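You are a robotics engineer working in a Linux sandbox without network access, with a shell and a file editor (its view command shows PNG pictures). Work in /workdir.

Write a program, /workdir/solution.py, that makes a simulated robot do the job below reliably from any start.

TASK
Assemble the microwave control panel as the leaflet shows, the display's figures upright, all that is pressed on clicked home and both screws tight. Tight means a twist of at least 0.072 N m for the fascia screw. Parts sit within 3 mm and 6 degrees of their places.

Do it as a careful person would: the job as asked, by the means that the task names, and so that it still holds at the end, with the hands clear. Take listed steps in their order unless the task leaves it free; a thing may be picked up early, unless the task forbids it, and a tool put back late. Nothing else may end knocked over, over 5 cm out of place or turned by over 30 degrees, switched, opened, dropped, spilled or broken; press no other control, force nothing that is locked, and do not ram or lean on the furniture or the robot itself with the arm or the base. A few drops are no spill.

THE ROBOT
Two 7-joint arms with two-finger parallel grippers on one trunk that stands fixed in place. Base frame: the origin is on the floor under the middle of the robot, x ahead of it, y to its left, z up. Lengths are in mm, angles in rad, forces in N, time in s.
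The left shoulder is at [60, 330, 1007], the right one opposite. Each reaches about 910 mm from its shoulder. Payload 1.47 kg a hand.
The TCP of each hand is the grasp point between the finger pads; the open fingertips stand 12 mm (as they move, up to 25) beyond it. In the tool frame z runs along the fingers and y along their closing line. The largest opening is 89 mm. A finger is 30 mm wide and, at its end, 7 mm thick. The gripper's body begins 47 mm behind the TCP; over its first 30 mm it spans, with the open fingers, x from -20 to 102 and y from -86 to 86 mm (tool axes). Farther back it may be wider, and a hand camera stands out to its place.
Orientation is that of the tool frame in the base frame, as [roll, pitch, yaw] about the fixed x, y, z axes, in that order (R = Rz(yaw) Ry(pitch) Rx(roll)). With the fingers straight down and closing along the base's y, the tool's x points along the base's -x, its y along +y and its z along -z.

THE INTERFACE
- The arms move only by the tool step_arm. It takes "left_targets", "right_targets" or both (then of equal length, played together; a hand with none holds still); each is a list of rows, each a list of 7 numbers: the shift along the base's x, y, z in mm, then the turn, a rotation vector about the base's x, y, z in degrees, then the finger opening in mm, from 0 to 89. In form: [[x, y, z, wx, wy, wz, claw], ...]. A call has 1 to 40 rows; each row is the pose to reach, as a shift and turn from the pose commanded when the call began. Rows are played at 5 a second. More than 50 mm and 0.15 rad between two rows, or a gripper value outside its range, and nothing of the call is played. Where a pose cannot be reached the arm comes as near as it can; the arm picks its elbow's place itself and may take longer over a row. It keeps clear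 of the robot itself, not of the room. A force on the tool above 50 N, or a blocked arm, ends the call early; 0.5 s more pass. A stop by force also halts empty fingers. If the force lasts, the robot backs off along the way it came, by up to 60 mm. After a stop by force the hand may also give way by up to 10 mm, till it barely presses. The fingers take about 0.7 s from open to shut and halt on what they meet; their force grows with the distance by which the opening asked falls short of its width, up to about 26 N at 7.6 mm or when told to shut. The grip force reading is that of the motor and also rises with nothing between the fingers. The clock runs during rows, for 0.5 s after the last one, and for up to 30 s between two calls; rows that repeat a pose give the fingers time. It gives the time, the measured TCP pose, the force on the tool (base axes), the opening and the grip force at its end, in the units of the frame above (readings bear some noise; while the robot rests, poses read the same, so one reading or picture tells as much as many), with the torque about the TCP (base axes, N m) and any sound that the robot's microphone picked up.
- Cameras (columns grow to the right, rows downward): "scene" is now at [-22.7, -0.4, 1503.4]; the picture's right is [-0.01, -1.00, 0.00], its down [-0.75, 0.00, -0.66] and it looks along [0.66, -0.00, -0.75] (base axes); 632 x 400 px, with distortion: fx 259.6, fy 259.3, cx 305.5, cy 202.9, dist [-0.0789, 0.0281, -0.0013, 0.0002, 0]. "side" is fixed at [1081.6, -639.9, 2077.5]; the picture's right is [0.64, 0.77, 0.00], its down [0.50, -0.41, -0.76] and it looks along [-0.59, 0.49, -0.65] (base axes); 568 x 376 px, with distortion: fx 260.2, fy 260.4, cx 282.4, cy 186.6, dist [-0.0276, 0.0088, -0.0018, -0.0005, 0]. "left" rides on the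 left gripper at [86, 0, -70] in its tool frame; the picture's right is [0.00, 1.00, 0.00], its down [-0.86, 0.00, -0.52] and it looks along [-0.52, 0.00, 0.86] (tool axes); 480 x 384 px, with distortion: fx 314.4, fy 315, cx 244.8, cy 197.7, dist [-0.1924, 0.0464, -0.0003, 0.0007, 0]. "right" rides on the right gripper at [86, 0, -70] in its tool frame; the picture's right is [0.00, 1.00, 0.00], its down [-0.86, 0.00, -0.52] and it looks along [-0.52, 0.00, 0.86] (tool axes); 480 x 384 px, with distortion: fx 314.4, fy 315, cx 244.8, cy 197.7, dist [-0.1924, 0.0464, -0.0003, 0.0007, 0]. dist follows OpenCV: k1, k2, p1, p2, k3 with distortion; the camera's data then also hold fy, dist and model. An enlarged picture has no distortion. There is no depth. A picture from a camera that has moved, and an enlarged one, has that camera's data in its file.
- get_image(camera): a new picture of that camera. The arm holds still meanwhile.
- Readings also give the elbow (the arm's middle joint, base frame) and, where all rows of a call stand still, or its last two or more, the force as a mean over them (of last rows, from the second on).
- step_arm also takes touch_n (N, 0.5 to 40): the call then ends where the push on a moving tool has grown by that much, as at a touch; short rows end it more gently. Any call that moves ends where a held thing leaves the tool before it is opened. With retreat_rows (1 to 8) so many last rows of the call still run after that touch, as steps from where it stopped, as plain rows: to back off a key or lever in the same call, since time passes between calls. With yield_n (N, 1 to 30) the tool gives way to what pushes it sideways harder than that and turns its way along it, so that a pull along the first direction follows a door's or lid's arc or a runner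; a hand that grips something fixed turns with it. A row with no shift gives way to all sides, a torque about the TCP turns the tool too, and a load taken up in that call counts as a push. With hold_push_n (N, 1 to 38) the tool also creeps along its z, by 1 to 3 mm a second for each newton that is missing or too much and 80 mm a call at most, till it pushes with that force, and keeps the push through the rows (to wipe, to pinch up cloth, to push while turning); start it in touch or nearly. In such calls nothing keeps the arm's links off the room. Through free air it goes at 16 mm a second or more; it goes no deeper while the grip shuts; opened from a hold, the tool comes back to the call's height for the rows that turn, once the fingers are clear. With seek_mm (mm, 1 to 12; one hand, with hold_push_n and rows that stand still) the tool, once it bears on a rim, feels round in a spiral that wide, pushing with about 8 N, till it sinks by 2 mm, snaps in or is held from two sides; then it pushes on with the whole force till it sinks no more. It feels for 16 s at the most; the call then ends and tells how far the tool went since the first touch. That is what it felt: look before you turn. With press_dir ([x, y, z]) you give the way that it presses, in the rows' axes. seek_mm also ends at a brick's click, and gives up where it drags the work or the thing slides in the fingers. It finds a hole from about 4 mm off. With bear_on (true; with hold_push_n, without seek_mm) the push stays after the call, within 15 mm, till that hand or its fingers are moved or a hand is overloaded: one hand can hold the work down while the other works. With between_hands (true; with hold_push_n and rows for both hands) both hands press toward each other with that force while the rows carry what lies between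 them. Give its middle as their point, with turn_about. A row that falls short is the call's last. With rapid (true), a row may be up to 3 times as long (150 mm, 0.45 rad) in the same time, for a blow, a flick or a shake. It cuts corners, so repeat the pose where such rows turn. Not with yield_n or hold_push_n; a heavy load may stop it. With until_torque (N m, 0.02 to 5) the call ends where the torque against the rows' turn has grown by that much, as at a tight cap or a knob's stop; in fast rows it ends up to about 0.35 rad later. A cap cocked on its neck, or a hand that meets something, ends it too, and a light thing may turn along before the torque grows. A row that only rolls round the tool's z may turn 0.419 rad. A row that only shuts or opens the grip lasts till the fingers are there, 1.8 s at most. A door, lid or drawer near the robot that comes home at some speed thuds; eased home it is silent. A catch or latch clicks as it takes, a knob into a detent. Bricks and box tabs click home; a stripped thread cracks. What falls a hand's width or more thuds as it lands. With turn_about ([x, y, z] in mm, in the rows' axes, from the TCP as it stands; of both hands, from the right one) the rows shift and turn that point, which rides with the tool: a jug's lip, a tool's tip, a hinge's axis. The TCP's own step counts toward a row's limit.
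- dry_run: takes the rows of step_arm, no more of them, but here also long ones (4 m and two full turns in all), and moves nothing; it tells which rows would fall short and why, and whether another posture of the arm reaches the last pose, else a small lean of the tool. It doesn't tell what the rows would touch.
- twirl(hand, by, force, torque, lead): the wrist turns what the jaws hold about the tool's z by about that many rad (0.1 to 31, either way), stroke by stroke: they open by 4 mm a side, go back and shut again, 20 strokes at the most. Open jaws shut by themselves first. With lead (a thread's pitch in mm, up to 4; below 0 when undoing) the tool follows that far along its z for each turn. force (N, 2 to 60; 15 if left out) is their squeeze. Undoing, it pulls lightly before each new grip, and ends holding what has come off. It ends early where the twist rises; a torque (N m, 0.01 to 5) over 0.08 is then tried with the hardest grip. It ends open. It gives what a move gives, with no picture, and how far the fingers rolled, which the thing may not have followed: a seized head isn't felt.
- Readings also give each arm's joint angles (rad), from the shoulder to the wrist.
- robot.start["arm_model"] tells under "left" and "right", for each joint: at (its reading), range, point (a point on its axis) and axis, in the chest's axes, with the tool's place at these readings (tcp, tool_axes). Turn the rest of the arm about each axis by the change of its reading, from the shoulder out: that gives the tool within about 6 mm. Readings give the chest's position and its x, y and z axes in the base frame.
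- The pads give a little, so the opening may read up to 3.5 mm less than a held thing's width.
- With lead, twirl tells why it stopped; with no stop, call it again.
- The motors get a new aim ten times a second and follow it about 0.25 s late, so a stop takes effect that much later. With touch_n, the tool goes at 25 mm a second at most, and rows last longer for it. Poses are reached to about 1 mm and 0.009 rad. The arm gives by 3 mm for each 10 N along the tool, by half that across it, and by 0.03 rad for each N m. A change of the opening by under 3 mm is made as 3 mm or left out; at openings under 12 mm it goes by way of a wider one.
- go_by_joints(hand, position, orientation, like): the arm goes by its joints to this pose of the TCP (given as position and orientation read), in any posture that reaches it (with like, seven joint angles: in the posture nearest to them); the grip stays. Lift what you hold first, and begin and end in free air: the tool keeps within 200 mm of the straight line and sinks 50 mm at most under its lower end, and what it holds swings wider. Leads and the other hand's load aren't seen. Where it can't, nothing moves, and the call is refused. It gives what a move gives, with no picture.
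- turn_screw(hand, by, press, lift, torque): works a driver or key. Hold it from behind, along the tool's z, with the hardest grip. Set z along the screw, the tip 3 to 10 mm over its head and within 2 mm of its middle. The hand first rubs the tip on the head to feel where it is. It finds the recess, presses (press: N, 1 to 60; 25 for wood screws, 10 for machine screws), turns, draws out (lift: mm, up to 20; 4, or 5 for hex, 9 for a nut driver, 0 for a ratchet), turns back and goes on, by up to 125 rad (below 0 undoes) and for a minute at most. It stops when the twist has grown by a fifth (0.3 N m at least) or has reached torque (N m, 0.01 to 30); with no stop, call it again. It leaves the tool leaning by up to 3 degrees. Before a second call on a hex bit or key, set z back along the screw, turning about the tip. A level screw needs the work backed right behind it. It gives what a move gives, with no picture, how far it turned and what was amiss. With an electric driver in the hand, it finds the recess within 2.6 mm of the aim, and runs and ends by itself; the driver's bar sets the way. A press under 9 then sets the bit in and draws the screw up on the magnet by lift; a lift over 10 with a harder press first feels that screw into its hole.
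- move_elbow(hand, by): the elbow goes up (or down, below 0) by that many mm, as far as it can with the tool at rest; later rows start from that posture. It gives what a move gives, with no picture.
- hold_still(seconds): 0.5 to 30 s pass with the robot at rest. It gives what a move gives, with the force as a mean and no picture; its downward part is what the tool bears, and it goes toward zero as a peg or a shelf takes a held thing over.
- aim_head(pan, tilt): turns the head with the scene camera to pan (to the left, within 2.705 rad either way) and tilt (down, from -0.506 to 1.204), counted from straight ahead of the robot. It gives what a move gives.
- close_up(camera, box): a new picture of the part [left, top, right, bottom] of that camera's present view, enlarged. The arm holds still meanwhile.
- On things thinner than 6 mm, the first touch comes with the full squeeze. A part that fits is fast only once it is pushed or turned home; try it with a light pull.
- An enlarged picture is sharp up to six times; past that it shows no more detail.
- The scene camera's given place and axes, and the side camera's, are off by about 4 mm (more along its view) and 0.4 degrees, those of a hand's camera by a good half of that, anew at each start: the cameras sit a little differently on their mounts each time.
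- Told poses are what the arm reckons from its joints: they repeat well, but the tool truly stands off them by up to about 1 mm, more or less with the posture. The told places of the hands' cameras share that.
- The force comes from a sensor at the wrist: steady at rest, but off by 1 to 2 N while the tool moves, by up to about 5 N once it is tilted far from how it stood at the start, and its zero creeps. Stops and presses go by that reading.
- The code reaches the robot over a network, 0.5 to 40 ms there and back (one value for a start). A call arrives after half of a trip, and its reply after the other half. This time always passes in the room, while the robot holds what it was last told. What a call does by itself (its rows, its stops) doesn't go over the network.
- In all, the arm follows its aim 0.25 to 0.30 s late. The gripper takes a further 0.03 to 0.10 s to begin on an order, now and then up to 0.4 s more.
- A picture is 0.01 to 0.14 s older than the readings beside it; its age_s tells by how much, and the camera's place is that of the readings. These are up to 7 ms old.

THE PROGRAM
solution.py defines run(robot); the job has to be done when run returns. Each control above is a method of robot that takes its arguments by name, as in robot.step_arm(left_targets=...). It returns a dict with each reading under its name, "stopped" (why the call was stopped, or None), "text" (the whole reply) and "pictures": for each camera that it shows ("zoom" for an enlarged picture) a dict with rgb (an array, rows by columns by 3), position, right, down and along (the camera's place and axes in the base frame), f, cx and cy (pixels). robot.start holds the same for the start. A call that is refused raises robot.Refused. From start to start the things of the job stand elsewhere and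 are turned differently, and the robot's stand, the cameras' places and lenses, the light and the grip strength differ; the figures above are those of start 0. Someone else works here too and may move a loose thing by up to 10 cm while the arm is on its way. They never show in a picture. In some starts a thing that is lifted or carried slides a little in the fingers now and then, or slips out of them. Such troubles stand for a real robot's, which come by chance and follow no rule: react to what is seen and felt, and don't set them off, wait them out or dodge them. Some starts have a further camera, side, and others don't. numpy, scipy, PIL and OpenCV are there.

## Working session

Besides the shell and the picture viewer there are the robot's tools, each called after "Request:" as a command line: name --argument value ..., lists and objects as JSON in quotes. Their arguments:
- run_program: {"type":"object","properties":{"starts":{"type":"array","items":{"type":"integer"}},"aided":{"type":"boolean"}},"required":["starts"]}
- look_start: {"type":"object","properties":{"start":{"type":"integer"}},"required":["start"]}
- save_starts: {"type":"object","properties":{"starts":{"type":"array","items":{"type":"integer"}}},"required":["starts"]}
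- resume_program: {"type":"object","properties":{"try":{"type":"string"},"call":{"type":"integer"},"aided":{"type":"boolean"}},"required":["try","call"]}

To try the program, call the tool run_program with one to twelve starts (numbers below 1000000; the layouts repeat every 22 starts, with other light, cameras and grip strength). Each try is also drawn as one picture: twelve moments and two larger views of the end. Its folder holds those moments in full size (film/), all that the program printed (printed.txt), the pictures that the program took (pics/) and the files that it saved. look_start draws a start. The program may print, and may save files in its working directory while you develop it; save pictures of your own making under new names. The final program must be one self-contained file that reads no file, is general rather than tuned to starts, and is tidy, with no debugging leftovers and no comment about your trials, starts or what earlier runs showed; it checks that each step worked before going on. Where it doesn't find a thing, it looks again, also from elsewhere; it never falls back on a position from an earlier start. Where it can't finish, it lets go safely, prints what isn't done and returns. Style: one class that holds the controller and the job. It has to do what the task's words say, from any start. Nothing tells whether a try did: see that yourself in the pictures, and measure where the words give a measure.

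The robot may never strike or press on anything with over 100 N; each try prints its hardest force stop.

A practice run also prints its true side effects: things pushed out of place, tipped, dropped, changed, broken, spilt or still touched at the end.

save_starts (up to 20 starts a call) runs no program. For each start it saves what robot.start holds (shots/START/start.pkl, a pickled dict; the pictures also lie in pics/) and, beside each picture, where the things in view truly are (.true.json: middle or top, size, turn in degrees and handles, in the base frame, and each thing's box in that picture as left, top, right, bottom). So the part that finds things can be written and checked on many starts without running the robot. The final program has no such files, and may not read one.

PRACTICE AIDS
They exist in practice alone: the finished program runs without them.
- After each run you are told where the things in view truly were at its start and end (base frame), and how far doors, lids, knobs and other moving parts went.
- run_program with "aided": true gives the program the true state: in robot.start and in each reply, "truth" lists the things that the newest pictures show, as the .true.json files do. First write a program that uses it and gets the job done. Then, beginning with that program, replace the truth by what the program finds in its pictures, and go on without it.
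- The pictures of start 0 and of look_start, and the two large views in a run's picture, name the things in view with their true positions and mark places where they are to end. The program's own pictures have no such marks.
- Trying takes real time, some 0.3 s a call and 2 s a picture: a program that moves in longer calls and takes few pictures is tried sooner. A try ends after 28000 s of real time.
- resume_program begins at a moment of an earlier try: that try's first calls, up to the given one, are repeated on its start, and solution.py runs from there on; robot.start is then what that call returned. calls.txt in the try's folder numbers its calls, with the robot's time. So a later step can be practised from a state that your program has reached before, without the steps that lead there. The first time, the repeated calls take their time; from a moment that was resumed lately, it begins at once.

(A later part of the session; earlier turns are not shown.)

```bash
cd /workdir; ls; ls runs | tail -8; grep "inspect_small\|ERR\|FAIL" runs/061_start*/log.txt | cut -c1-260
```

```text
dev
pics
runs
shots
solution.py
src
start0
059_start72
059_start73
059_start74
059_start75
059_start76
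060_start66
061_start67
061_start73
runs/061_start67/log.txt:  36   48.9     m007 inspect_small q=0.96 [627.4 366.1 740.0]@-70.6 d [1.4 -1.9 0.0 0.0 0.0 9.4]
runs/061_start67/log.txt:  36   48.9     m008 inspect_small q=0.64 [631.2 364.4 740.0]@19.5 d [5.2 -3.6 0.0 0.0 0.0 9.5]
runs/061_start67/log.txt:  36   48.9     m009 inspect_small q=0.39 [636.4 369.4 746.9]@-70.6 d [2.3 -0.1 0.0 0.0 -0.0 9.4]
runs/061_start67/log.txt:  36   48.9     m010 inspect_small q=0.37 [628.6 373.6 746.9]@19.5 d [4.0 -2.5 0.0 0.0 -0.0 9.5]
runs/061_start67/log.txt:  36   48.9     m011 inspect_small q=0.51 [636.9 366.4 749.9]@-25.5 d [2.8 -3.1 0.0 0.0 -0.0 9.5]
runs/061_start67/log.txt:  36   48.9     m012 inspect_small q=0.69 [624.4 372.1 749.9]@64.8 d [-0.1 -4.0 0.0 0.0 -0.0 9.8]
runs/061_start67/log.txt:  36   48.9     m013 inspect_small q=0.12 [627.5 366.3 756.5]@-70.6 d [0.1 0.1 0.0 0.0 0.0 0.0]
runs/061_start67/log.txt:  36   48.9   inspect_small relay lie 0 q 0.96 [627.4 366.1 748.2] TRUE plug-in relay [628.0 366.0 748.0]@-71.0 tilt 0 z [740.0, 757.0]
runs/061_start67/log.txt:  57   81.2     m018 inspect_small q=0.58 [533.5 149.1 740.0]@-89.9 d [-0.5 1.1 0.0 0.0 0.0 0.1]
runs/061_start67/log.txt:  57   81.2     m019 inspect_small q=0.59 [533.2 146.2 740.0]@-0.2 d [-0.8 -1.8 0.0 0.0 0.0 -0.2]
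runs/061_start67/log.txt:  57   81.2     m020 inspect_small q=0.96 [543.1 148.1 746.9]@-90.0 d [0.9 0.1 0.0 -0.0 -0.0 -0.0]
runs/061_start67/log.txt:  57   81.2     m021 inspect_small q=0.64 [536.4 158.0 746.9]@0.0 d [2.4 1.7 0.0 0.0 -0.0 0.0]
runs/061_start67/log.txt:  57   81.2     m022 inspect_small q=0.48 [543.1 147.6 749.9]@-44.8 d [0.8 -0.4 0.0 -0.0 0.0 0.2]
runs/061_start67/log.txt:  57   81.2     m023 inspect_small q=0.46 [533.5 157.1 749.9]@45.4 d [-0.5 0.9 0.0 -0.0 0.0 0.4]
runs/061_start67/log.txt:  57   81.2   inspect_small relay lie 1 q 0.96 [534.9 148.1 746.9] TRUE plug-in relay [535.0 150.0 747.0]@-90.0 tilt 90 z [740.0, 754.0]
runs/061_start67/log.txt:  78  113.1     m028 inspect_small q=0.95 [677.8 282.3 740.0]@-82.1 d [-0.2 2.3 0.0 0.0 0.0 7.9]
runs/061_start67/log.txt:  78  113.1     m029 inspect_small q=0.56 [674.5 284.9 740.0]@7.0 d [-3.5 4.9 0.0 0.0 0.0 7.0]
runs/061_start67/log.txt:  78  113.1     m030 inspect_small q=0.40 [687.7 283.0 746.9]@-84.4 d [1.5 3.0 0.0 -0.0 0.0 5.6]
runs/061_start67/log.txt:  78  113.1     m031 inspect_small q=0.57 [674.4 291.5 746.9]@7.7 d [-3.6 3.3 0.0 0.0 0.0 7.7]
runs/061_start67/log.txt:  78  113.1     m032 inspect_small q=0.50 [686.2 285.5 749.9]@-41.9 d [-0.0 5.5 0.0 -0.0 -0.0 3.1]
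runs/061_start67/log.txt:  78  113.1     m033 inspect_small q=0.65 [675.6 292.3 749.9]@51.9 d [-2.4 4.0 0.0 -0.0 0.0 6.9]
runs/061_start67/log.txt:  78  113.1     m034 inspect_small q=0.16 [677.8 282.4 756.5]@-82.1 d [0.0 0.1 0.0 0.0 0.0 0.0]
runs/061_start67/log.txt:  78  113.1   inspect_small relay lie 0 q 0.95 [677.8 282.3 748.2] TRUE plug-in relay [678.0 282.0 748.0]@-82.0 tilt 0 z [740.0, 757.0]
runs/061_start67/log.txt:  99  147.3     m039 inspect_small q=0.62 [533.5 98.0 740.0]@-89.9 d [-0.5 -0.0 0.0 0.0 0.0 0.1]
runs/061_start67/log.txt:  99  147.3     m040 inspect_small q=0.47 [533.4 100.9 740.0]@-0.6 d [-0.6 2.9 0.0 0.0 0.0 -0.6]
runs/061_start67/log.txt:  99  147.3     m041 inspect_small q=0.96 [543.2 96.7 746.9]@-90.0 d [0.9 -1.3 0.0 0.0 -0.0 -0.0]
runs/061_start67/log.txt:  99  147.3     m042 inspect_small q=0.66 [533.5 106.6 746.9]@-0.6 d [-0.5 0.3 0.0 0.0 -0.0 -0.6]
runs/061_start67/log.txt:  99  147.3     m043 inspect_small q=0.64 [543.1 102.3 749.9]@-45.6 d [0.9 4.3 0.0 0.0 0.0 -0.6]
runs/061_start67/log.txt:  99  147.3     m044 inspect_small q=0.61 [533.5 106.5 749.9]@45.6 d [-0.5 0.2 0.0 -0.0 0.0 0.6]
runs/061_start67/log.txt:  99  147.3   inspect_small relay lie 1 q 0.96 [534.9 96.7 746.9] TRUE plug-in relay [538.0 150.0 752.0]@-90.0 tilt 159 z [742.0, 763.0]
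runs/061_start67/log.txt: 120  179.5     m049 inspect_small q=0.96 [535.2 149.0 740.0]@-89.8 d [1.2 -3.0 0.0 0.0 0.0 0.2]
runs/061_start67/log.txt: 120  179.5     m050 inspect_small q=0.64 [538.1 152.0 740.0]@-0.1 d [4.1 0.0 0.0 0.0 0.0 -0.1]
runs/061_start67/log.txt: 120  179.5     m051 inspect_small q=0.63 [542.0 148.0 746.9]@-90.0 d [-0.2 -4.0 0.0 -0.0 -0.0 -0.0]
runs/061_start67/log.txt: 120  179.5     m052 inspect_small q=0.52 [538.1 157.9 746.9]@0.2 d [4.1 -2.3 0.0 0.0 -0.0 0.2]
runs/061_start67/log.txt: 120  179.5     m053 inspect_small q=0.59 [544.8 153.1 749.9]@-45.2 d [2.5 1.1 0.0 -0.0 -0.0 -0.2]
runs/061_start67/log.txt: 120  179.5     m054 inspect_small q=0.61 [535.1 160.0 749.9]@45.2 d [1.1 -0.2 0.0 0.0 0.0 0.2]
runs/061_start67/log.txt: 120  179.5     m055 inspect_small q=0.00 [535.2 149.2 756.5]@-89.8 d [0.0 0.1 0.0 0.0 0.0 0.0]
runs/061_start67/log.txt: 120  179.5   inspect_small relay lie 0 q 0.96 [535.2 149.0 748.2] TRUE plug-in relay [538.0 150.0 752.0]@-90.0 tilt 159 z [742.0, 763.0]
runs/061_start67/log.txt: 122  179.5     m056 inspect_small q=0.90 [719.2 332.0 740.0]@-90.0 d [3.2 0.0 0.0 0.0 0.0 -0.0]
runs/061_start67/log.txt: 122  179.5     m057 inspect_small q=0.92 [719.2 332.0 740.0]@-0.0 d [3.2 -0.0 0.0 0.0 0.0 -0.0]
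runs/061_start67/log.txt: 122  179.5     m058 inspect_small q=0.34 [727.5 336.8 754.8]@-73.9 d [3.3 4.8 0.0 -0.0 0.0 16.1]
runs/061_start67/log.txt: 122  179.5     m059 inspect_small q=0.39 [715.2 336.3 754.8]@2.2 d [-0.8 -3.9 0.0 0.0 -0.0 2.2]
runs/061_start67/log.txt: 122  179.5     m060 inspect_small q=0.37 [727.3 337.0 754.8]@-27.6 d [3.1 5.0 0.0 -0.0 0.0 17.4]
runs/061_start67/log.txt: 122  179.5     m061 inspect_small q=0.34 [715.4 334.8 754.8]@47.1 d [-0.6 -5.4 0.0 0.0 -0.0 2.1]
runs/061_start67/log.txt: 122  179.5     m062 inspect_small q=0.07 [719.2 332.0 756.4]@-0.0 d [-0.1 -0.0 0.0 0.0 0.0 0.0]
runs/061_start67/log.txt: 122  179.5   inspect_small knob lie 0 q 0.92 [719.2 332.0 748.2] TRUE panel knob [719.0 332.0 748.0]@-116.0 tilt 0 z [740.0, 757.0]
runs/061_start67/log.txt: 143  212.5     m067 inspect_small q=0.85 [773.7 388.5 740.0]@-90.0 d [1.7 0.5 0.0 0.0 0.0 0.0]
runs/061_start67/log.txt: 143  212.5     m068 inspect_small q=0.88 [773.7 388.5 740.0]@0.0 d [1.7 0.5 0.0 0.0 0.0 0.0]
runs/061_start67/log.txt: 143  212.5     m069 inspect_small q=0.39 [775.8 389.0 754.8]@-74.4 d [-4.4 1.0 0.0 -0.0 0.0 15.6]
runs/061_start67/log.txt: 143  212.5     m070 inspect_small q=0.45 [769.8 389.8 754.8]@12.7 d [-2.2 -6.4 0.0 -0.0 -0.0 12.7]
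runs/061_start67/log.txt: 143  212.5     m071 inspect_small q=0.44 [775.5 388.8 754.8]@-30.3 d [-4.7 0.8 0.0 0.0 0.0 14.7]
runs/061_start67/log.txt: 143  212.5     m072 inspect_small q=0.41 [769.8 389.8 754.8]@58.1 d [-2.2 -6.4 0.0 0.0 -0.0 13.1]
runs/061_start67/log.txt: 143  212.5     m073 inspect_small q=0.16 [773.6 388.5 756.4]@0.0 d [-0.2 0.0 0.0 0.0 0.0 0.0]
runs/061_start67/log.txt: 143  212.5   inspect_small knob lie 0 q 0.88 [773.7 388.5 748.2] TRUE panel knob [774.0 387.0 748.0]@-104.0 tilt 0 z [740.0, 757.0]
runs/061_start67/log.txt: 164  244.2     m078 inspect_small q=0.74 [555.5 44.7 740.0]@-90.0 d [-0.5 -3.3 0.0 0.0 0.0 0.0]
runs/061_start67/log.txt: 164  244.2     m079 inspect_small q=0.73 [555.5 44.7 740.0]@0.0 d [-0.5 -3.3 0.0 0.0 0.0 0.0]
runs/061_start67/log.txt: 164  244.2     m080 inspect_small q=0.41 [556.8 49.3 754.8]@-86.2 d [-7.4 1.3 0.0 0.0 -0.0 3.8]
runs/061_start67/log.txt: 164  244.2     m081 inspect_small q=0.36 [554.2 58.3 754.8]@6.5 d [-1.8 2.1 0.0 -0.0 -0.0 6.5]
runs/061_start67/log.txt: 164  244.2     m082 inspect_small q=0.41 [557.0 50.0 754.8]@-39.4 d [-7.2 2.0 0.0 0.0 0.0 5.6]
runs/061_start67/log.txt: 164  244.2     m083 inspect_small q=0.42 [554.4 57.7 754.8]@50.2 d [-1.6 1.5 0.0 0.0 -0.0 5.2]
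runs/061_start67/log.txt: 164  244.2     m084 inspect_small q=0.13 [555.5 44.7 756.4]@-90.0 d [0.0 0.0 0.0 0.0 0.0 0.0]
runs/061_start67/log.txt: 164  244.2   inspect_small knob lie 0 q 0.74 [555.5 44.7 748.2] TRUE panel knob [719.0 332.0 748.0]@-116.0 tilt 0 z [740.0, 757.0]
runs/061_start67/log.txt: 186  278.6     m089 inspect_small q=0.43 [605.0 313.6 740.0]@-90.0 d [-1.0 1.6 0.0 0.0 0.0 0.0]
runs/061_start67/log.txt: 186  278.6     m090 inspect_small q=0.50 [604.8 313.4 740.0]@0.0 d [-1.2 1.4 0.0 0.0 0.0 0.0]
runs/061_start67/log.txt: 186  278.6     m091 inspect_small q=0.62 [609.6 311.1 754.8]@-64.7 d [-4.6 -0.9 0.0 0.0 -0.0 25.3]
runs/061_start67/log.txt: 186  278.6     m092 inspect_small q=0.46 [599.6 329.1 754.8]@6.4 d [-6.4 8.9 0.0 0.0 0.0 6.4]
runs/061_start67/log.txt: 186  278.6     m093 inspect_small q=0.61 [609.6 311.1 754.8]@-19.7 d [-4.6 -0.9 0.0 0.0 -0.0 25.3]
runs/061_start67/log.txt: 186  278.6     m094 inspect_small q=0.37 [599.5 328.9 754.8]@52.7 d [-6.5 8.7 0.0 0.0 0.0 7.7]
runs/061_start67/log.txt: 186  278.6   inspect_small knob lie 1 q 0.62 [602.2 307.6 754.8] TRUE panel knob [719.0 332.0 748.0]@-116.0 tilt 0 z [740.0, 757.0]
runs/061_start67/log.txt: 192  287.4   FAIL tip RuntimeError('the fingers met something over the knob')
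runs/061_start67/log.txt: 192  287.4 ERR the fingers met something over the knob
runs/061_start67/log.txt: 198  293.2     m098 inspect_small q=0.51 [604.2 313.4 740.0]@-90.0 d [-1.8 1.4 0.0 0.0 0.0 0.0]
runs/061_start67/log.txt: 198  293.2     m099 inspect_small q=0.49 [604.2 313.8 740.0]@0.0 d [-1.8 1.8 0.0 0.0 0.0 0.0]
runs/061_start67/log.txt: 198  293.2     m100 inspect_small q=0.62 [609.0 310.9 754.8]@-64.2 d [-5.2 -1.1 0.0 0.0 0.0 25.8]
runs/061_start67/log.txt: 198  293.2     m101 inspect_small q=0.54 [598.3 327.6 754.8]@13.4 d [-7.7 7.4 0.0 0.0 -0.0 13.4]
runs/061_start67/log.txt: 198  293.2     m102 inspect_small q=0.52 [608.3 312.4 754.8]@-18.9 d [-5.9 0.4 0.0 -0.0 -0.0 26.1]
runs/061_start67/log.txt: 198  293.2     m103 inspect_small q=0.45 [596.0 326.8 754.8]@59.2 d [-10.0 6.6 0.0 0.0 -0.0 14.2]
runs/061_start67/log.txt: 198  293.2   inspect_small knob lie 1 q 0.62 [601.6 307.3 754.8] TRUE panel knob [719.0 332.0 748.0]@-116.0 tilt 0 z [740.0, 757.0]
runs/061_start67/log.txt: 200  293.2     m104 inspect_small q=0.93 [610.3 299.4 740.0]@-63.1 d [0.3 -0.6 0.0 0.0 0.0 -3.1]
runs/061_start67/log.txt: 200  293.2     m105 inspect_small q=0.73 [619.6 304.4 751.9]@-63.1 d [-0.2 -1.3 0.0 0.0 0.0 -3.1]
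runs/061_start67/log.txt: 200  293.2     m106 inspect_small q=0.39 [621.2 293.8 767.9]@-18.0 d [1.4 -11.9 0.0 -0.0 0.0 -3.0]
runs/061_start67/log.txt: 200  293.2     m107 inspect_small q=0.47 [610.3 299.2 762.6]@-63.1 d [0.0 -0.2 0.0 0.0 0.0 0.0]
runs/061_start67/log.txt: 200  293.2   inspect_small display lie 0 q 0.69 [610.3 299.4 751.3] TRUE display module [610.0 300.0 751.0]@-63.0 tilt 0 z [740.0, 763.0]
runs/061_start67/log.txt: 221  325.0     m112 inspect_small q=0.63 [531.6 43.1 740.0]@-89.5 d [-0.4 -4.9 0.0 0.0 0.0 0.5]
runs/061_start67/log.txt: 221  325.0     m113 inspect_small q=0.77 [543.3 44.0 751.9]@-89.5 d [0.0 -4.0 0.0 -0.0 -0.0 0.5]
runs/061_start67/log.txt: 221  325.0     m114 inspect_small q=0.56 [542.7 46.7 767.9]@-45.4 d [-0.6 -1.3 0.0 -0.0 -0.0 -0.4]
runs/061_start67/log.txt: 221  325.0   inspect_small display lie 1 q 0.77 [532.0 43.9 751.9] TRUE display module [610.0 300.0 751.0]@-63.0 tilt 0 z [740.0, 763.0]
runs/061_start67/log.txt: 227  334.2   FAIL tip RuntimeError('the fingers met something over the display')
runs/061_start67/log.txt: 227  334.2 ERR the fingers met something over the display
runs/061_start67/log.txt: 233  341.6     m118 inspect_small q=0.63 [530.3 42.4 740.0]@-89.7 d [-1.7 -5.6 0.0 0.0 0.0 0.3]
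runs/061_start67/log.txt: 233  341.6     m119 inspect_small q=0.82 [542.0 43.2 751.9]@-89.6 d [-1.3 -4.8 0.0 0.0 -0.0 0.4]
runs/061_start67/log.txt: 233  341.6     m120 inspect_small q=0.48 [541.5 59.1 767.9]@-45.5 d [-1.8 11.1 0.0 0.0 0.0 -0.5]
runs/061_start67/log.txt: 233  341.6   inspect_small display lie 1 q 0.82 [530.7 43.1 751.9] TRUE display module [610.0 300.0 751.0]@-63.0 tilt 0 z [740.0, 763.0]
runs/061_start67/log.txt: 239  351.1   FAIL tip RuntimeError('the fingers met something over the display')
runs/061_start67/log.txt: 239  351.1 ERR the fingers met something over the display
runs/061_start67/log.txt: 245  357.0     m124 inspect_small q=0.63 [531.2 43.2 740.0]@-89.7 d [-0.8 -4.8 0.0 0.0 0.0 0.3]
runs/061_start67/log.txt: 245  357.0     m125 inspect_small q=0.70 [542.9 44.0 751.9]@-89.5 d [-0.4 -4.0 0.0 0.0 0.0 0.5]
runs/061_start67/log.txt: 245  357.0     m126 inspect_small q=0.47 [542.3 59.9 767.9]@-45.4 d [-1.0 11.9 0.0 -0.0 -0.0 -0.4]
runs/061_start67/log.txt: 245  357.0   inspect_small display lie 1 q 0.70 [531.6 43.9 751.9] TRUE display module [610.0 300.0 751.0]@-63.0 tilt 0 z [740.0, 763.0]
runs/061_start67/log.txt: 251  367.2   FAIL tip RuntimeError('the fingers met something over the display')
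runs/061_start67/log.txt: 251  367.2 ERR the fingers met something over the display
runs/061_start67/log.txt: 257  375.3     m130 inspect_small q=0.63 [531.6 43.6 740.0]@-89.8 d [-0.4 -4.4 0.0 0.0 0.0 0.2]
runs/061_start67/log.txt: 257  375.3     m131 inspect_small q=0.70 [542.6 44.4 751.9]@-89.8 d [-0.7 -3.6 0.0 -0.0 -0.0 0.2]
runs/061_start67/log.txt: 257  375.3     m132 inspect_small q=0.43 [542.7 49.6 767.9]@-45.4 d [-0.6 1.6 0.0 0.0 0.0 -0.4]
runs/061_start67/log.txt: 257  375.3   inspect_small display lie 1 q 0.70 [531.3 44.3 751.9] TRUE display module [610.0 300.0 751.0]@-63.0 tilt 0 z [740.0, 763.0]
runs/061_start67/log.txt: 259  375.3     m133 inspect_small q=0.95 [601.9 447.4 740.0]@-90.0 d [-0.1 1.4 0.0 0.0 0.0 -0.0]
runs/061_start67/log.txt: 259  375.3     m134 inspect_small q=0.96 [601.9 447.4 740.0]@-0.0 d [-0.1 1.4 0.0 0.0 0.0 -0.0]
runs/061_start67/log.txt: 259  375.3     m135 inspect_small q=0.46 [608.3 445.7 746.9]@-116.0 d [-0.4 -0.3 0.0 -0.0 -0.0 -26.0]
runs/061_start67/log.txt: 259  375.3     m136 inspect_small q=0.60 [604.7 453.4 746.9]@-24.0 d [2.7 0.7 0.0 -0.0 -0.0 -24.0]
runs/061_start67/log.txt: 259  375.3     m137 inspect_small q=0.33 [608.3 445.7 746.9]@-70.7 d [-0.4 -0.3 0.0 -0.0 -0.0 -25.7]
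runs/061_start67/log.txt: 259  375.3     m138 inspect_small q=0.47 [601.3 454.2 746.9]@59.2 d [-0.7 1.4 0.0 -0.0 -0.0 14.2]
runs/061_start67/log.txt: 259  375.3     m139 inspect_small q=0.05 [602.0 447.3 753.5]@-0.0 d [0.0 -0.1 0.0 0.0 0.0 0.0]
runs/061_start67/log.txt: 259  375.3   inspect_small buzzer lie 0 q 0.96 [601.9 447.4 746.8] TRUE buzzer [603.0 447.0 747.0]@-50.0 tilt 0 z [740.0, 754.0]
runs/061_start67/log.txt: 280  407.3     m144 inspect_small q=0.60 [535.0 309.4 740.0]@-90.0 d [1.0 1.4 0.0 0.0 0.0 0.0]
runs/061_start67/log.txt: 280  407.3     m145 inspect_small q=0.52 [535.0 309.3 740.0]@0.0 d [1.0 1.3 0.0 0.0 0.0 0.0]
runs/061_start67/log.txt: 280  407.3     m146 inspect_small q=0.73 [541.8 307.3 746.9]@-88.6 d [1.1 -0.7 0.0 0.0 0.0 1.4]
runs/061_start67/log.txt: 280  407.3     m147 inspect_small q=0.95 [535.3 314.1 746.9]@0.9 d [1.3 -0.7 0.0 -0.0 -0.0 0.9]
runs/061_start67/log.txt: 280  407.3     m148 inspect_small q=0.75 [541.8 307.3 746.9]@-43.7 d [1.1 -0.7 0.0 -0.0 -0.0 1.3]
< truncated lines 135-360 >
...    m165 inspect_small q=0.58 [538.9 393.8 740.0]@0.0 d [0.9 -2.2 0.0 0.0 0.0 0.0]
runs/061_start73/log.txt: 291  411.4     m166 inspect_small q=0.74 [545.4 397.4 746.9]@-89.4 d [0.7 1.4 0.0 0.0 0.0 0.6]
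runs/061_start73/log.txt: 291  411.4     m167 inspect_small q=0.59 [538.6 403.7 746.9]@1.7 d [0.6 0.9 0.0 -0.0 -0.0 1.7]
runs/061_start73/log.txt: 291  411.4     m168 inspect_small q=0.75 [545.4 397.4 746.9]@-44.5 d [0.7 1.4 0.0 0.0 0.0 0.5]
runs/061_start73/log.txt: 291  411.4     m169 inspect_small q=0.64 [538.9 403.5 746.9]@45.8 d [0.9 0.8 0.0 -0.0 0.0 0.8]
runs/061_start73/log.txt: 291  411.4   inspect_small buzzer lie 2 q 0.75 [538.7 397.4 746.9] TRUE buzzer [539.0 398.0 747.0]@-90.0 tilt 90 z [737.0, 757.0]
runs/061_start73/log.txt: 312  441.6     m174 inspect_small q=0.73 [534.5 399.3 740.0]@-90.0 d [-1.5 1.3 0.0 0.0 0.0 0.0]
runs/061_start73/log.txt: 312  441.6     m175 inspect_small q=0.69 [534.5 399.3 740.0]@0.0 d [-1.5 1.3 0.0 0.0 0.0 0.0]
runs/061_start73/log.txt: 312  441.6     m176 inspect_small q=0.45 [540.8 401.1 746.9]@-55.6 d [-2.0 3.1 0.0 -0.0 0.0 34.4]
runs/061_start73/log.txt: 312  441.6     m177 inspect_small q=0.39 [534.8 406.5 746.9]@-1.9 d [-1.2 1.7 0.0 -0.0 -0.0 -1.9]
runs/061_start73/log.txt: 312  441.6     m178 inspect_small q=0.50 [541.0 401.0 746.9]@-12.1 d [-1.8 3.0 0.0 -0.0 0.0 32.9]
runs/061_start73/log.txt: 312  441.6     m179 inspect_small q=0.50 [540.9 401.0 746.9]@-11.2 d [4.9 -3.7 0.0 -0.0 -0.0 -56.2]
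runs/061_start73/log.txt: 312  441.6     m180 inspect_small q=0.56 [534.4 399.0 753.5]@-90.0 d [-0.1 -0.3 0.0 0.0 0.0 0.0]
runs/061_start73/log.txt: 312  441.6   inspect_small buzzer lie 3 q 0.73 [534.5 399.3 746.8] TRUE buzzer [535.0 399.0 747.0]@-53.0 tilt 180 z [740.0, 754.0]
runs/061_start73/log.txt: 333  473.5     m185 inspect_small q=0.57 [550.0 -70.8 740.0]@-90.0 d [-0.0 -2.8 0.0 0.0 0.0 0.0]
runs/061_start73/log.txt: 333  473.5     m186 inspect_small q=0.44 [549.9 -71.0 740.0]@0.0 d [-0.1 -3.0 0.0 0.0 0.0 0.0]
runs/061_start73/log.txt: 333  473.5     m187 inspect_small q=0.80 [556.4 -66.8 746.9]@-89.9 d [-0.4 1.2 0.0 -0.0 -0.0 0.1]
runs/061_start73/log.txt: 333  473.5     m188 inspect_small q=0.56 [550.0 -63.9 746.9]@2.8 d [0.0 -2.6 0.0 0.0 0.0 2.8]
runs/061_start73/log.txt: 333  473.5     m189 inspect_small q=0.82 [556.4 -66.8 746.9]@-44.9 d [-0.4 1.2 0.0 0.0 -0.0 0.1]
runs/061_start73/log.txt: 333  473.5     m190 inspect_small q=0.51 [550.1 -63.8 746.9]@47.6 d [0.1 -2.5 0.0 0.0 0.0 2.6]
runs/061_start73/log.txt: 333  473.5   inspect_small buzzer lie 2 q 0.82 [549.6 -66.8 746.9] TRUE buzzer [549.0 -69.0 747.0]@-90.0 tilt 90 z [737.0, 757.0]
runs/061_start73/log.txt: 355  507.8     m195 inspect_small q=0.92 [541.3 -69.4 740.0]@-90.0 d [-0.7 -1.4 0.0 0.0 0.0 0.0]
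runs/061_start73/log.txt: 355  507.8     m196 inspect_small q=0.91 [541.3 -69.4 740.0]@0.0 d [-0.7 -1.4 0.0 0.0 0.0 0.0]
runs/061_start73/log.txt: 355  507.8     m197 inspect_small q=0.39 [547.8 -66.4 746.9]@-89.7 d [-0.9 1.6 0.0 -0.0 0.0 0.3]
runs/061_start73/log.txt: 355  507.8     m198 inspect_small q=0.69 [541.0 -62.6 746.9]@2.1 d [-1.0 -1.4 0.0 0.0 -0.0 2.1]
runs/061_start73/log.txt: 355  507.8     m199 inspect_small q=0.34 [547.8 -66.4 746.9]@-44.8 d [-0.9 1.6 0.0 -0.0 -0.0 0.2]
runs/061_start73/log.txt: 355  507.8     m200 inspect_small q=0.61 [540.9 -62.6 746.9]@47.9 d [-1.1 -1.3 0.0 0.0 -0.0 2.9]
runs/061_start73/log.txt: 355  507.8     m201 inspect_small q=0.00 [541.3 -69.4 753.5]@-90.0 d [0.0 0.0 0.0 0.0 0.0 0.0]
runs/061_start73/log.txt: 355  507.8   inspect_small buzzer lie 0 q 0.92 [541.3 -69.4 746.8] TRUE buzzer [540.0 -68.0 747.0]@-123.0 tilt 0 z [740.0, 754.0]
runs/061_start73/log.txt: 360  512.7     m202 inspect_small q=0.75 [596.4 -259.8 740.0]@-90.0 d [0.4 0.2 0.0 0.0 0.0 0.0]
runs/061_start73/log.txt: 360  512.7     m203 inspect_small q=0.75 [596.4 -259.8 740.0]@0.0 d [0.4 0.2 0.0 0.0 0.0 0.0]
runs/061_start73/log.txt: 360  512.7     m204 inspect_small q=0.54 [599.9 -259.9 747.6]@-89.9 d [-1.8 0.1 0.0 -0.0 0.0 0.1]
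runs/061_start73/log.txt: 360  512.7     m205 inspect_small q=0.44 [591.2 -255.1 747.6]@46.5 d [-4.8 -0.8 0.0 0.0 0.0 46.5]
runs/061_start73/log.txt: 360  512.7     m206 inspect_small q=0.54 [599.9 -259.9 747.6]@-44.9 d [-1.8 0.1 0.0 -0.0 -0.0 0.1]
runs/061_start73/log.txt: 360  512.7     m207 inspect_small q=0.44 [591.2 -255.1 747.6]@91.5 d [-4.8 -0.8 0.0 -0.0 0.0 46.5]
runs/061_start73/log.txt: 360  512.7     m208 inspect_small q=0.15 [596.6 -259.7 751.5]@-90.0 d [0.2 0.1 0.0 0.0 0.0 0.0]
runs/061_start73/log.txt: 360  512.7   inspect_small green button lie 0 q 0.75 [596.4 -259.8 745.7] TRUE green panel button [596.0 -260.0 746.0]@-69.0 tilt 0 z [740.0, 752.0]
runs/061_start73/log.txt: 381  544.9     m213 inspect_small q=0.51 [536.0 -153.3 740.0]@-90.0 d [-0.0 -3.3 0.0 0.0 0.0 0.0]
runs/061_start73/log.txt: 381  544.9     m214 inspect_small q=0.51 [536.0 -153.3 740.0]@0.0 d [-0.0 -3.3 0.0 0.0 0.0 0.0]
runs/061_start73/log.txt: 381  544.9     m215 inspect_small q=0.87 [541.9 -150.8 747.6]@-87.7 d [0.2 -0.8 0.0 0.0 -0.0 2.3]
runs/061_start73/log.txt: 381  544.9     m216 inspect_small q=0.39 [534.5 -145.5 747.6]@2.2 d [-1.5 -1.3 0.0 -0.0 0.0 2.2]
runs/061_start73/log.txt: 381  544.9     m217 inspect_small q=0.87 [541.9 -150.8 747.6]@-42.7 d [0.2 -0.8 0.0 0.0 0.0 2.3]
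runs/061_start73/log.txt: 381  544.9     m218 inspect_small q=0.39 [534.5 -145.5 747.6]@47.2 d [-1.5 -1.3 0.0 -0.0 0.0 2.2]
runs/061_start73/log.txt: 381  544.9   inspect_small green button lie 2 q 0.87 [536.2 -151.0 747.6] TRUE green panel button [537.0 -151.0 748.0]@-89.0 tilt 90 z [738.0, 757.0]
runs/061_start73/log.txt: 402  576.5     m223 inspect_small q=0.23 [751.0 -72.9 740.0]@-90.0 d [-1.0 -2.9 0.0 0.0 0.0 -0.0]
runs/061_start73/log.txt: 402  576.5     m224 inspect_small q=0.23 [751.0 -72.9 740.0]@0.0 d [-1.0 -2.9 0.0 0.0 0.0 0.0]
runs/061_start73/log.txt: 402  576.5     m225 inspect_small q=0.30 [756.3 -70.5 747.6]@-86.9 d [-1.5 -0.5 0.0 -0.0 0.0 3.1]
runs/061_start73/log.txt: 402  576.5     m226 inspect_small q=0.24 [751.2 -64.8 747.6]@0.6 d [-0.8 -0.5 0.0 0.0 0.0 0.6]
runs/061_start73/log.txt: 402  576.5     m227 inspect_small q=0.30 [756.3 -70.5 747.6]@-41.9 d [-1.5 -0.5 0.0 -0.0 0.0 3.1]
runs/061_start73/log.txt: 402  576.5     m228 inspect_small q=0.24 [751.2 -64.8 747.6]@45.6 d [-0.8 -0.5 0.0 0.0 -0.0 0.6]
runs/061_start73/log.txt: 402  576.5   inspect_small green button lie 2 q 0.30 [750.6 -70.9 747.6] TRUE red panel button [702.0 -210.0 746.0]@-103.0 tilt 0 z [740.0, 752.0]
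runs/061_start73/log.txt: 403  576.5     m229 inspect_small q=0.37 [721.5 -75.2 740.0]@-90.0 d [-0.5 -3.2 0.0 0.0 0.0 0.0]
runs/061_start73/log.txt: 403  576.5     m230 inspect_small q=0.37 [721.5 -75.2 740.0]@0.0 d [-0.5 -3.2 0.0 0.0 0.0 0.0]
runs/061_start73/log.txt: 403  576.5     m231 inspect_small q=0.45 [724.1 -74.5 747.6]@-87.0 d [-3.6 -2.5 0.0 0.0 0.0 3.0]
runs/061_start73/log.txt: 403  576.5     m232 inspect_small q=0.42 [723.8 -69.2 747.6]@0.0 d [1.8 -3.0 0.0 -0.0 -0.0 0.0]
runs/061_start73/log.txt: 403  576.5     m233 inspect_small q=0.45 [724.1 -74.5 747.6]@-42.0 d [-3.6 -2.5 0.0 -0.0 0.0 3.0]
runs/061_start73/log.txt: 403  576.5     m234 inspect_small q=0.42 [723.8 -69.2 747.6]@45.0 d [1.8 -3.0 0.0 -0.0 0.0 0.0]
runs/061_start73/log.txt: 403  576.5   inspect_small green button lie 1 q 0.45 [718.4 -74.8 747.6] TRUE red panel button [702.0 -210.0 746.0]@-103.0 tilt 0 z [740.0, 752.0]
runs/061_start73/log.txt: 404  576.5     m235 inspect_small q=0.31 [718.7 68.3 740.0]@-90.0 d [-1.3 -3.7 0.0 0.0 0.0 0.0]
runs/061_start73/log.txt: 404  576.5     m236 inspect_small q=0.31 [718.7 68.3 740.0]@0.0 d [-1.3 -3.7 0.0 0.0 0.0 0.0]
runs/061_start73/log.txt: 404  576.5     m237 inspect_small q=0.35 [726.3 71.1 747.6]@-77.2 d [0.6 -0.9 0.0 0.0 0.0 12.8]
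runs/061_start73/log.txt: 404  576.5     m238 inspect_small q=0.40 [724.6 86.5 747.6]@-2.9 d [4.6 8.8 0.0 -0.0 0.0 -2.9]
runs/061_start73/log.txt: 404  576.5     m239 inspect_small q=0.35 [726.3 71.1 747.6]@-32.2 d [0.6 -0.9 0.0 0.0 -0.0 12.8]
runs/061_start73/log.txt: 404  576.5     m240 inspect_small q=0.40 [724.6 86.5 747.6]@42.1 d [4.6 8.8 0.0 -0.0 0.0 -2.9]
runs/061_start73/log.txt: 404  576.5   inspect_small green button lie 2 q 0.40 [724.3 80.8 747.6] TRUE red panel button [702.0 -210.0 746.0]@-103.0 tilt 0 z [740.0, 752.0]
runs/061_start73/log.txt: 408  580.8     m241 inspect_small q=0.82 [535.7 -151.9 740.0]@-90.0 d [-2.3 -1.9 0.0 0.0 0.0 0.0]
runs/061_start73/log.txt: 408  580.8     m242 inspect_small q=0.82 [535.7 -151.9 740.0]@0.0 d [-2.3 -1.9 0.0 0.0 0.0 0.0]
runs/061_start73/log.txt: 408  580.8     m243 inspect_small q=0.33 [540.3 -155.8 747.6]@-133.4 d [-3.4 -5.8 0.0 -0.0 -0.0 -43.4]
runs/061_start73/log.txt: 408  580.8     m244 inspect_small q=0.45 [534.8 -144.5 747.6]@7.1 d [-3.2 -0.2 0.0 0.0 0.0 7.1]
runs/061_start73/log.txt: 408  580.8     m245 inspect_small q=0.33 [540.3 -155.8 747.6]@-88.4 d [-3.4 -5.8 0.0 -0.0 -0.0 -43.4]
runs/061_start73/log.txt: 408  580.8     m246 inspect_small q=0.45 [534.8 -144.5 747.6]@52.1 d [-3.2 -0.2 0.0 0.0 0.0 7.1]
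runs/061_start73/log.txt: 408  580.8     m247 inspect_small q=0.56 [535.9 -151.4 751.5]@0.0 d [0.2 0.5 0.0 0.0 0.0 0.0]
runs/061_start73/log.txt: 408  580.8   inspect_small green button lie 3 q 0.82 [535.7 -151.9 745.7] TRUE green panel button [535.0 -150.0 746.0]@-102.0 tilt 180 z [740.0, 752.0]
runs/061_start73/log.txt: 429  613.3     m252 inspect_small q=0.30 [750.8 -73.2 740.0]@-90.0 d [0.8 -1.2 0.0 0.0 0.0 0.0]
runs/061_start73/log.txt: 429  613.3     m253 inspect_small q=0.30 [750.8 -73.2 740.0]@-0.0 d [0.8 -1.2 0.0 0.0 0.0 -0.0]
runs/061_start73/log.txt: 429  613.3     m254 inspect_small q=0.32 [756.4 -70.3 747.6]@-87.1 d [0.6 1.7 0.0 -0.0 -0.0 2.9]
runs/061_start73/log.txt: 429  613.3     m255 inspect_small q=0.27 [745.2 -69.7 747.6]@2.7 d [-4.8 -3.4 0.0 -0.0 0.0 2.7]
runs/061_start73/log.txt: 429  613.3     m256 inspect_small q=0.32 [756.4 -70.3 747.6]@-42.1 d [0.6 1.7 0.0 -0.0 -0.0 2.9]
runs/061_start73/log.txt: 429  613.3     m257 inspect_small q=0.27 [745.2 -69.7 747.6]@47.7 d [-4.8 -3.4 0.0 -0.0 0.0 2.7]
runs/061_start73/log.txt: 429  613.3   inspect_small green button lie 2 q 0.32 [750.6 -70.6 747.6] TRUE red panel button [702.0 -210.0 746.0]@-103.0 tilt 0 z [740.0, 752.0]
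runs/061_start73/log.txt: 430  613.3     m258 inspect_small q=0.31 [721.2 -74.8 740.0]@-90.0 d [-0.8 -2.8 0.0 0.0 0.0 0.0]
runs/061_start73/log.txt: 430  613.3     m259 inspect_small q=0.31 [721.2 -74.8 740.0]@0.0 d [-0.8 -2.8 0.0 0.0 0.0 0.0]
runs/061_start73/log.txt: 430  613.3     m260 inspect_small q=0.33 [724.0 -74.3 747.6]@-87.6 d [-3.7 -2.3 0.0 0.0 0.0 2.4]
runs/061_start73/log.txt: 430  613.3     m261 inspect_small q=0.41 [723.2 -68.9 747.6]@2.9 d [1.2 -2.6 0.0 -0.0 0.0 2.9]
runs/061_start73/log.txt: 430  613.3     m262 inspect_small q=0.33 [724.0 -74.3 747.6]@-42.6 d [-3.7 -2.3 0.0 0.0 0.0 2.4]
runs/061_start73/log.txt: 430  613.3     m263 inspect_small q=0.41 [723.2 -68.9 747.6]@47.9 d [1.2 -2.6 0.0 -0.0 0.0 2.9]
runs/061_start73/log.txt: 430  613.3   inspect_small green button lie 1 q 0.41 [723.5 -74.6 747.6] TRUE red panel button [702.0 -210.0 746.0]@-103.0 tilt 0 z [740.0, 752.0]
runs/061_start73/log.txt: 431  613.3     m264 inspect_small q=0.45 [723.0 -8.7 740.0]@-90.0 d [3.0 -2.7 0.0 0.0 0.0 -0.0]
runs/061_start73/log.txt: 431  613.3     m265 inspect_small q=0.45 [723.0 -8.7 740.0]@-0.0 d [3.0 -2.7 0.0 0.0 0.0 -0.0]
runs/061_start73/log.txt: 431  613.3     m266 inspect_small q=0.47 [727.8 -6.7 747.6]@-79.2 d [2.1 -0.7 0.0 0.0 -0.0 10.8]
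runs/061_start73/log.txt: 431  613.3     m267 inspect_small q=0.37 [725.6 -7.4 747.6]@48.6 d [5.6 -7.1 0.0 0.0 0.0 48.6]
runs/061_start73/log.txt: 431  613.3     m268 inspect_small q=0.47 [727.8 -6.7 747.6]@-34.2 d [2.1 -0.7 0.0 0.0 -0.0 10.8]
runs/061_start73/log.txt: 431  613.3     m269 inspect_small q=0.37 [725.6 -7.4 747.6]@93.6 d [5.6 -7.1 0.0 -0.0 -0.0 48.6]
runs/061_start73/log.txt: 431  613.3   inspect_small green button lie 2 q 0.47 [722.2 -7.8 747.6] TRUE red panel button [702.0 -210.0 746.0]@-103.0 tilt 0 z [740.0, 752.0]
runs/061_start73/log.txt: 437  622.5   FAIL tip RuntimeError('the fingers met something over the green button')
runs/061_start73/log.txt: 437  622.5 ERR the fingers met something over the green button
runs/061_start73/log.txt: 443  629.0     m273 inspect_small q=0.29 [751.9 -71.8 740.0]@-90.0 d [-0.1 -1.8 0.0 0.0 0.0 0.0]
runs/061_start73/log.txt: 443  629.0     m274 inspect_small q=0.29 [751.9 -71.8 740.0]@0.0 d [-0.1 -1.8 0.0 0.0 0.0 0.0]
runs/061_start73/log.txt: 443  629.0     m275 inspect_small q=0.29 [757.1 -69.2 747.6]@-86.9 d [-0.6 0.8 0.0 -0.0 0.0 3.1]
runs/061_start73/log.txt: 443  629.0     m276 inspect_small q=0.31 [752.1 -63.5 747.6]@1.0 d [0.1 0.8 0.0 0.0 -0.0 1.0]
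runs/061_start73/log.txt: 443  629.0     m277 inspect_small q=0.29 [757.1 -69.2 747.6]@-41.9 d [-0.6 0.8 0.0 -0.0 -0.0 3.1]
runs/061_start73/log.txt: 443  629.0     m278 inspect_small q=0.31 [752.1 -63.5 747.6]@46.0 d [0.1 0.8 0.0 0.0 0.0 1.0]
runs/061_start73/log.txt: 443  629.0   inspect_small green button lie 1 q 0.31 [752.2 -69.2 747.6] TRUE red panel button [702.0 -210.0 746.0]@-103.0 tilt 0 z [740.0, 752.0]
runs/061_start73/log.txt: 444  629.0     m279 inspect_small q=0.34 [722.1 -74.4 740.0]@-90.0 d [-1.9 -2.4 0.0 0.0 0.0 0.0]
runs/061_start73/log.txt: 444  629.0     m280 inspect_small q=0.34 [722.1 -74.4 740.0]@0.0 d [-1.9 -2.4 0.0 0.0 0.0 0.0]
runs/061_start73/log.txt: 444  629.0     m281 inspect_small q=0.25 [725.6 -73.4 747.6]@-88.2 d [-4.1 -1.4 0.0 -0.0 -0.0 1.8]
runs/061_start73/log.txt: 444  629.0     m282 inspect_small q=0.39 [724.3 -68.3 747.6]@0.4 d [0.3 -2.0 0.0 0.0 -0.0 0.4]
runs/061_start73/log.txt: 444  629.0     m283 inspect_small q=0.25 [725.6 -73.4 747.6]@-43.2 d [-4.1 -1.4 0.0 -0.0 0.0 1.8]
runs/061_start73/log.txt: 444  629.0     m284 inspect_small q=0.39 [724.3 -68.3 747.6]@45.4 d [0.3 -2.0 0.0 -0.0 -0.0 0.4]
runs/061_start73/log.txt: 444  629.0   inspect_small green button lie 2 q 0.39 [724.4 -74.0 747.6] TRUE red panel button [702.0 -210.0 746.0]@-103.0 tilt 0 z [740.0, 752.0]
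runs/061_start73/log.txt: 445  629.0     m285 inspect_small q=0.44 [723.9 -7.5 740.0]@-90.0 d [3.9 -3.5 0.0 0.0 0.0 0.0]
runs/061_start73/log.txt: 445  629.0     m286 inspect_small q=0.44 [723.9 -7.5 740.0]@0.0 d [3.9 -3.5 0.0 0.0 0.0 0.0]
runs/061_start73/log.txt: 445  629.0     m287 inspect_small q=0.44 [728.4 -6.2 747.6]@-86.2 d [2.7 -2.2 0.0 -0.0 -0.0 3.8]
runs/061_start73/log.txt: 445  629.0     m288 inspect_small q=0.49 [721.7 -4.0 747.6]@50.6 d [1.7 -5.8 0.0 0.0 0.0 50.6]
runs/061_start73/log.txt: 445  629.0     m289 inspect_small q=0.44 [728.4 -6.2 747.6]@-41.2 d [2.7 -2.2 0.0 -0.0 -0.0 3.8]
runs/061_start73/log.txt: 445  629.0     m290 inspect_small q=0.49 [721.7 -4.0 747.6]@95.6 d [1.7 -5.8 0.0 -0.0 0.0 50.6]
runs/061_start73/log.txt: 445  629.0   inspect_small green button lie 1 q 0.49 [726.1 -7.7 747.6] TRUE red panel button [702.0 -210.0 746.0]@-103.0 tilt 0 z [740.0, 752.0]
```

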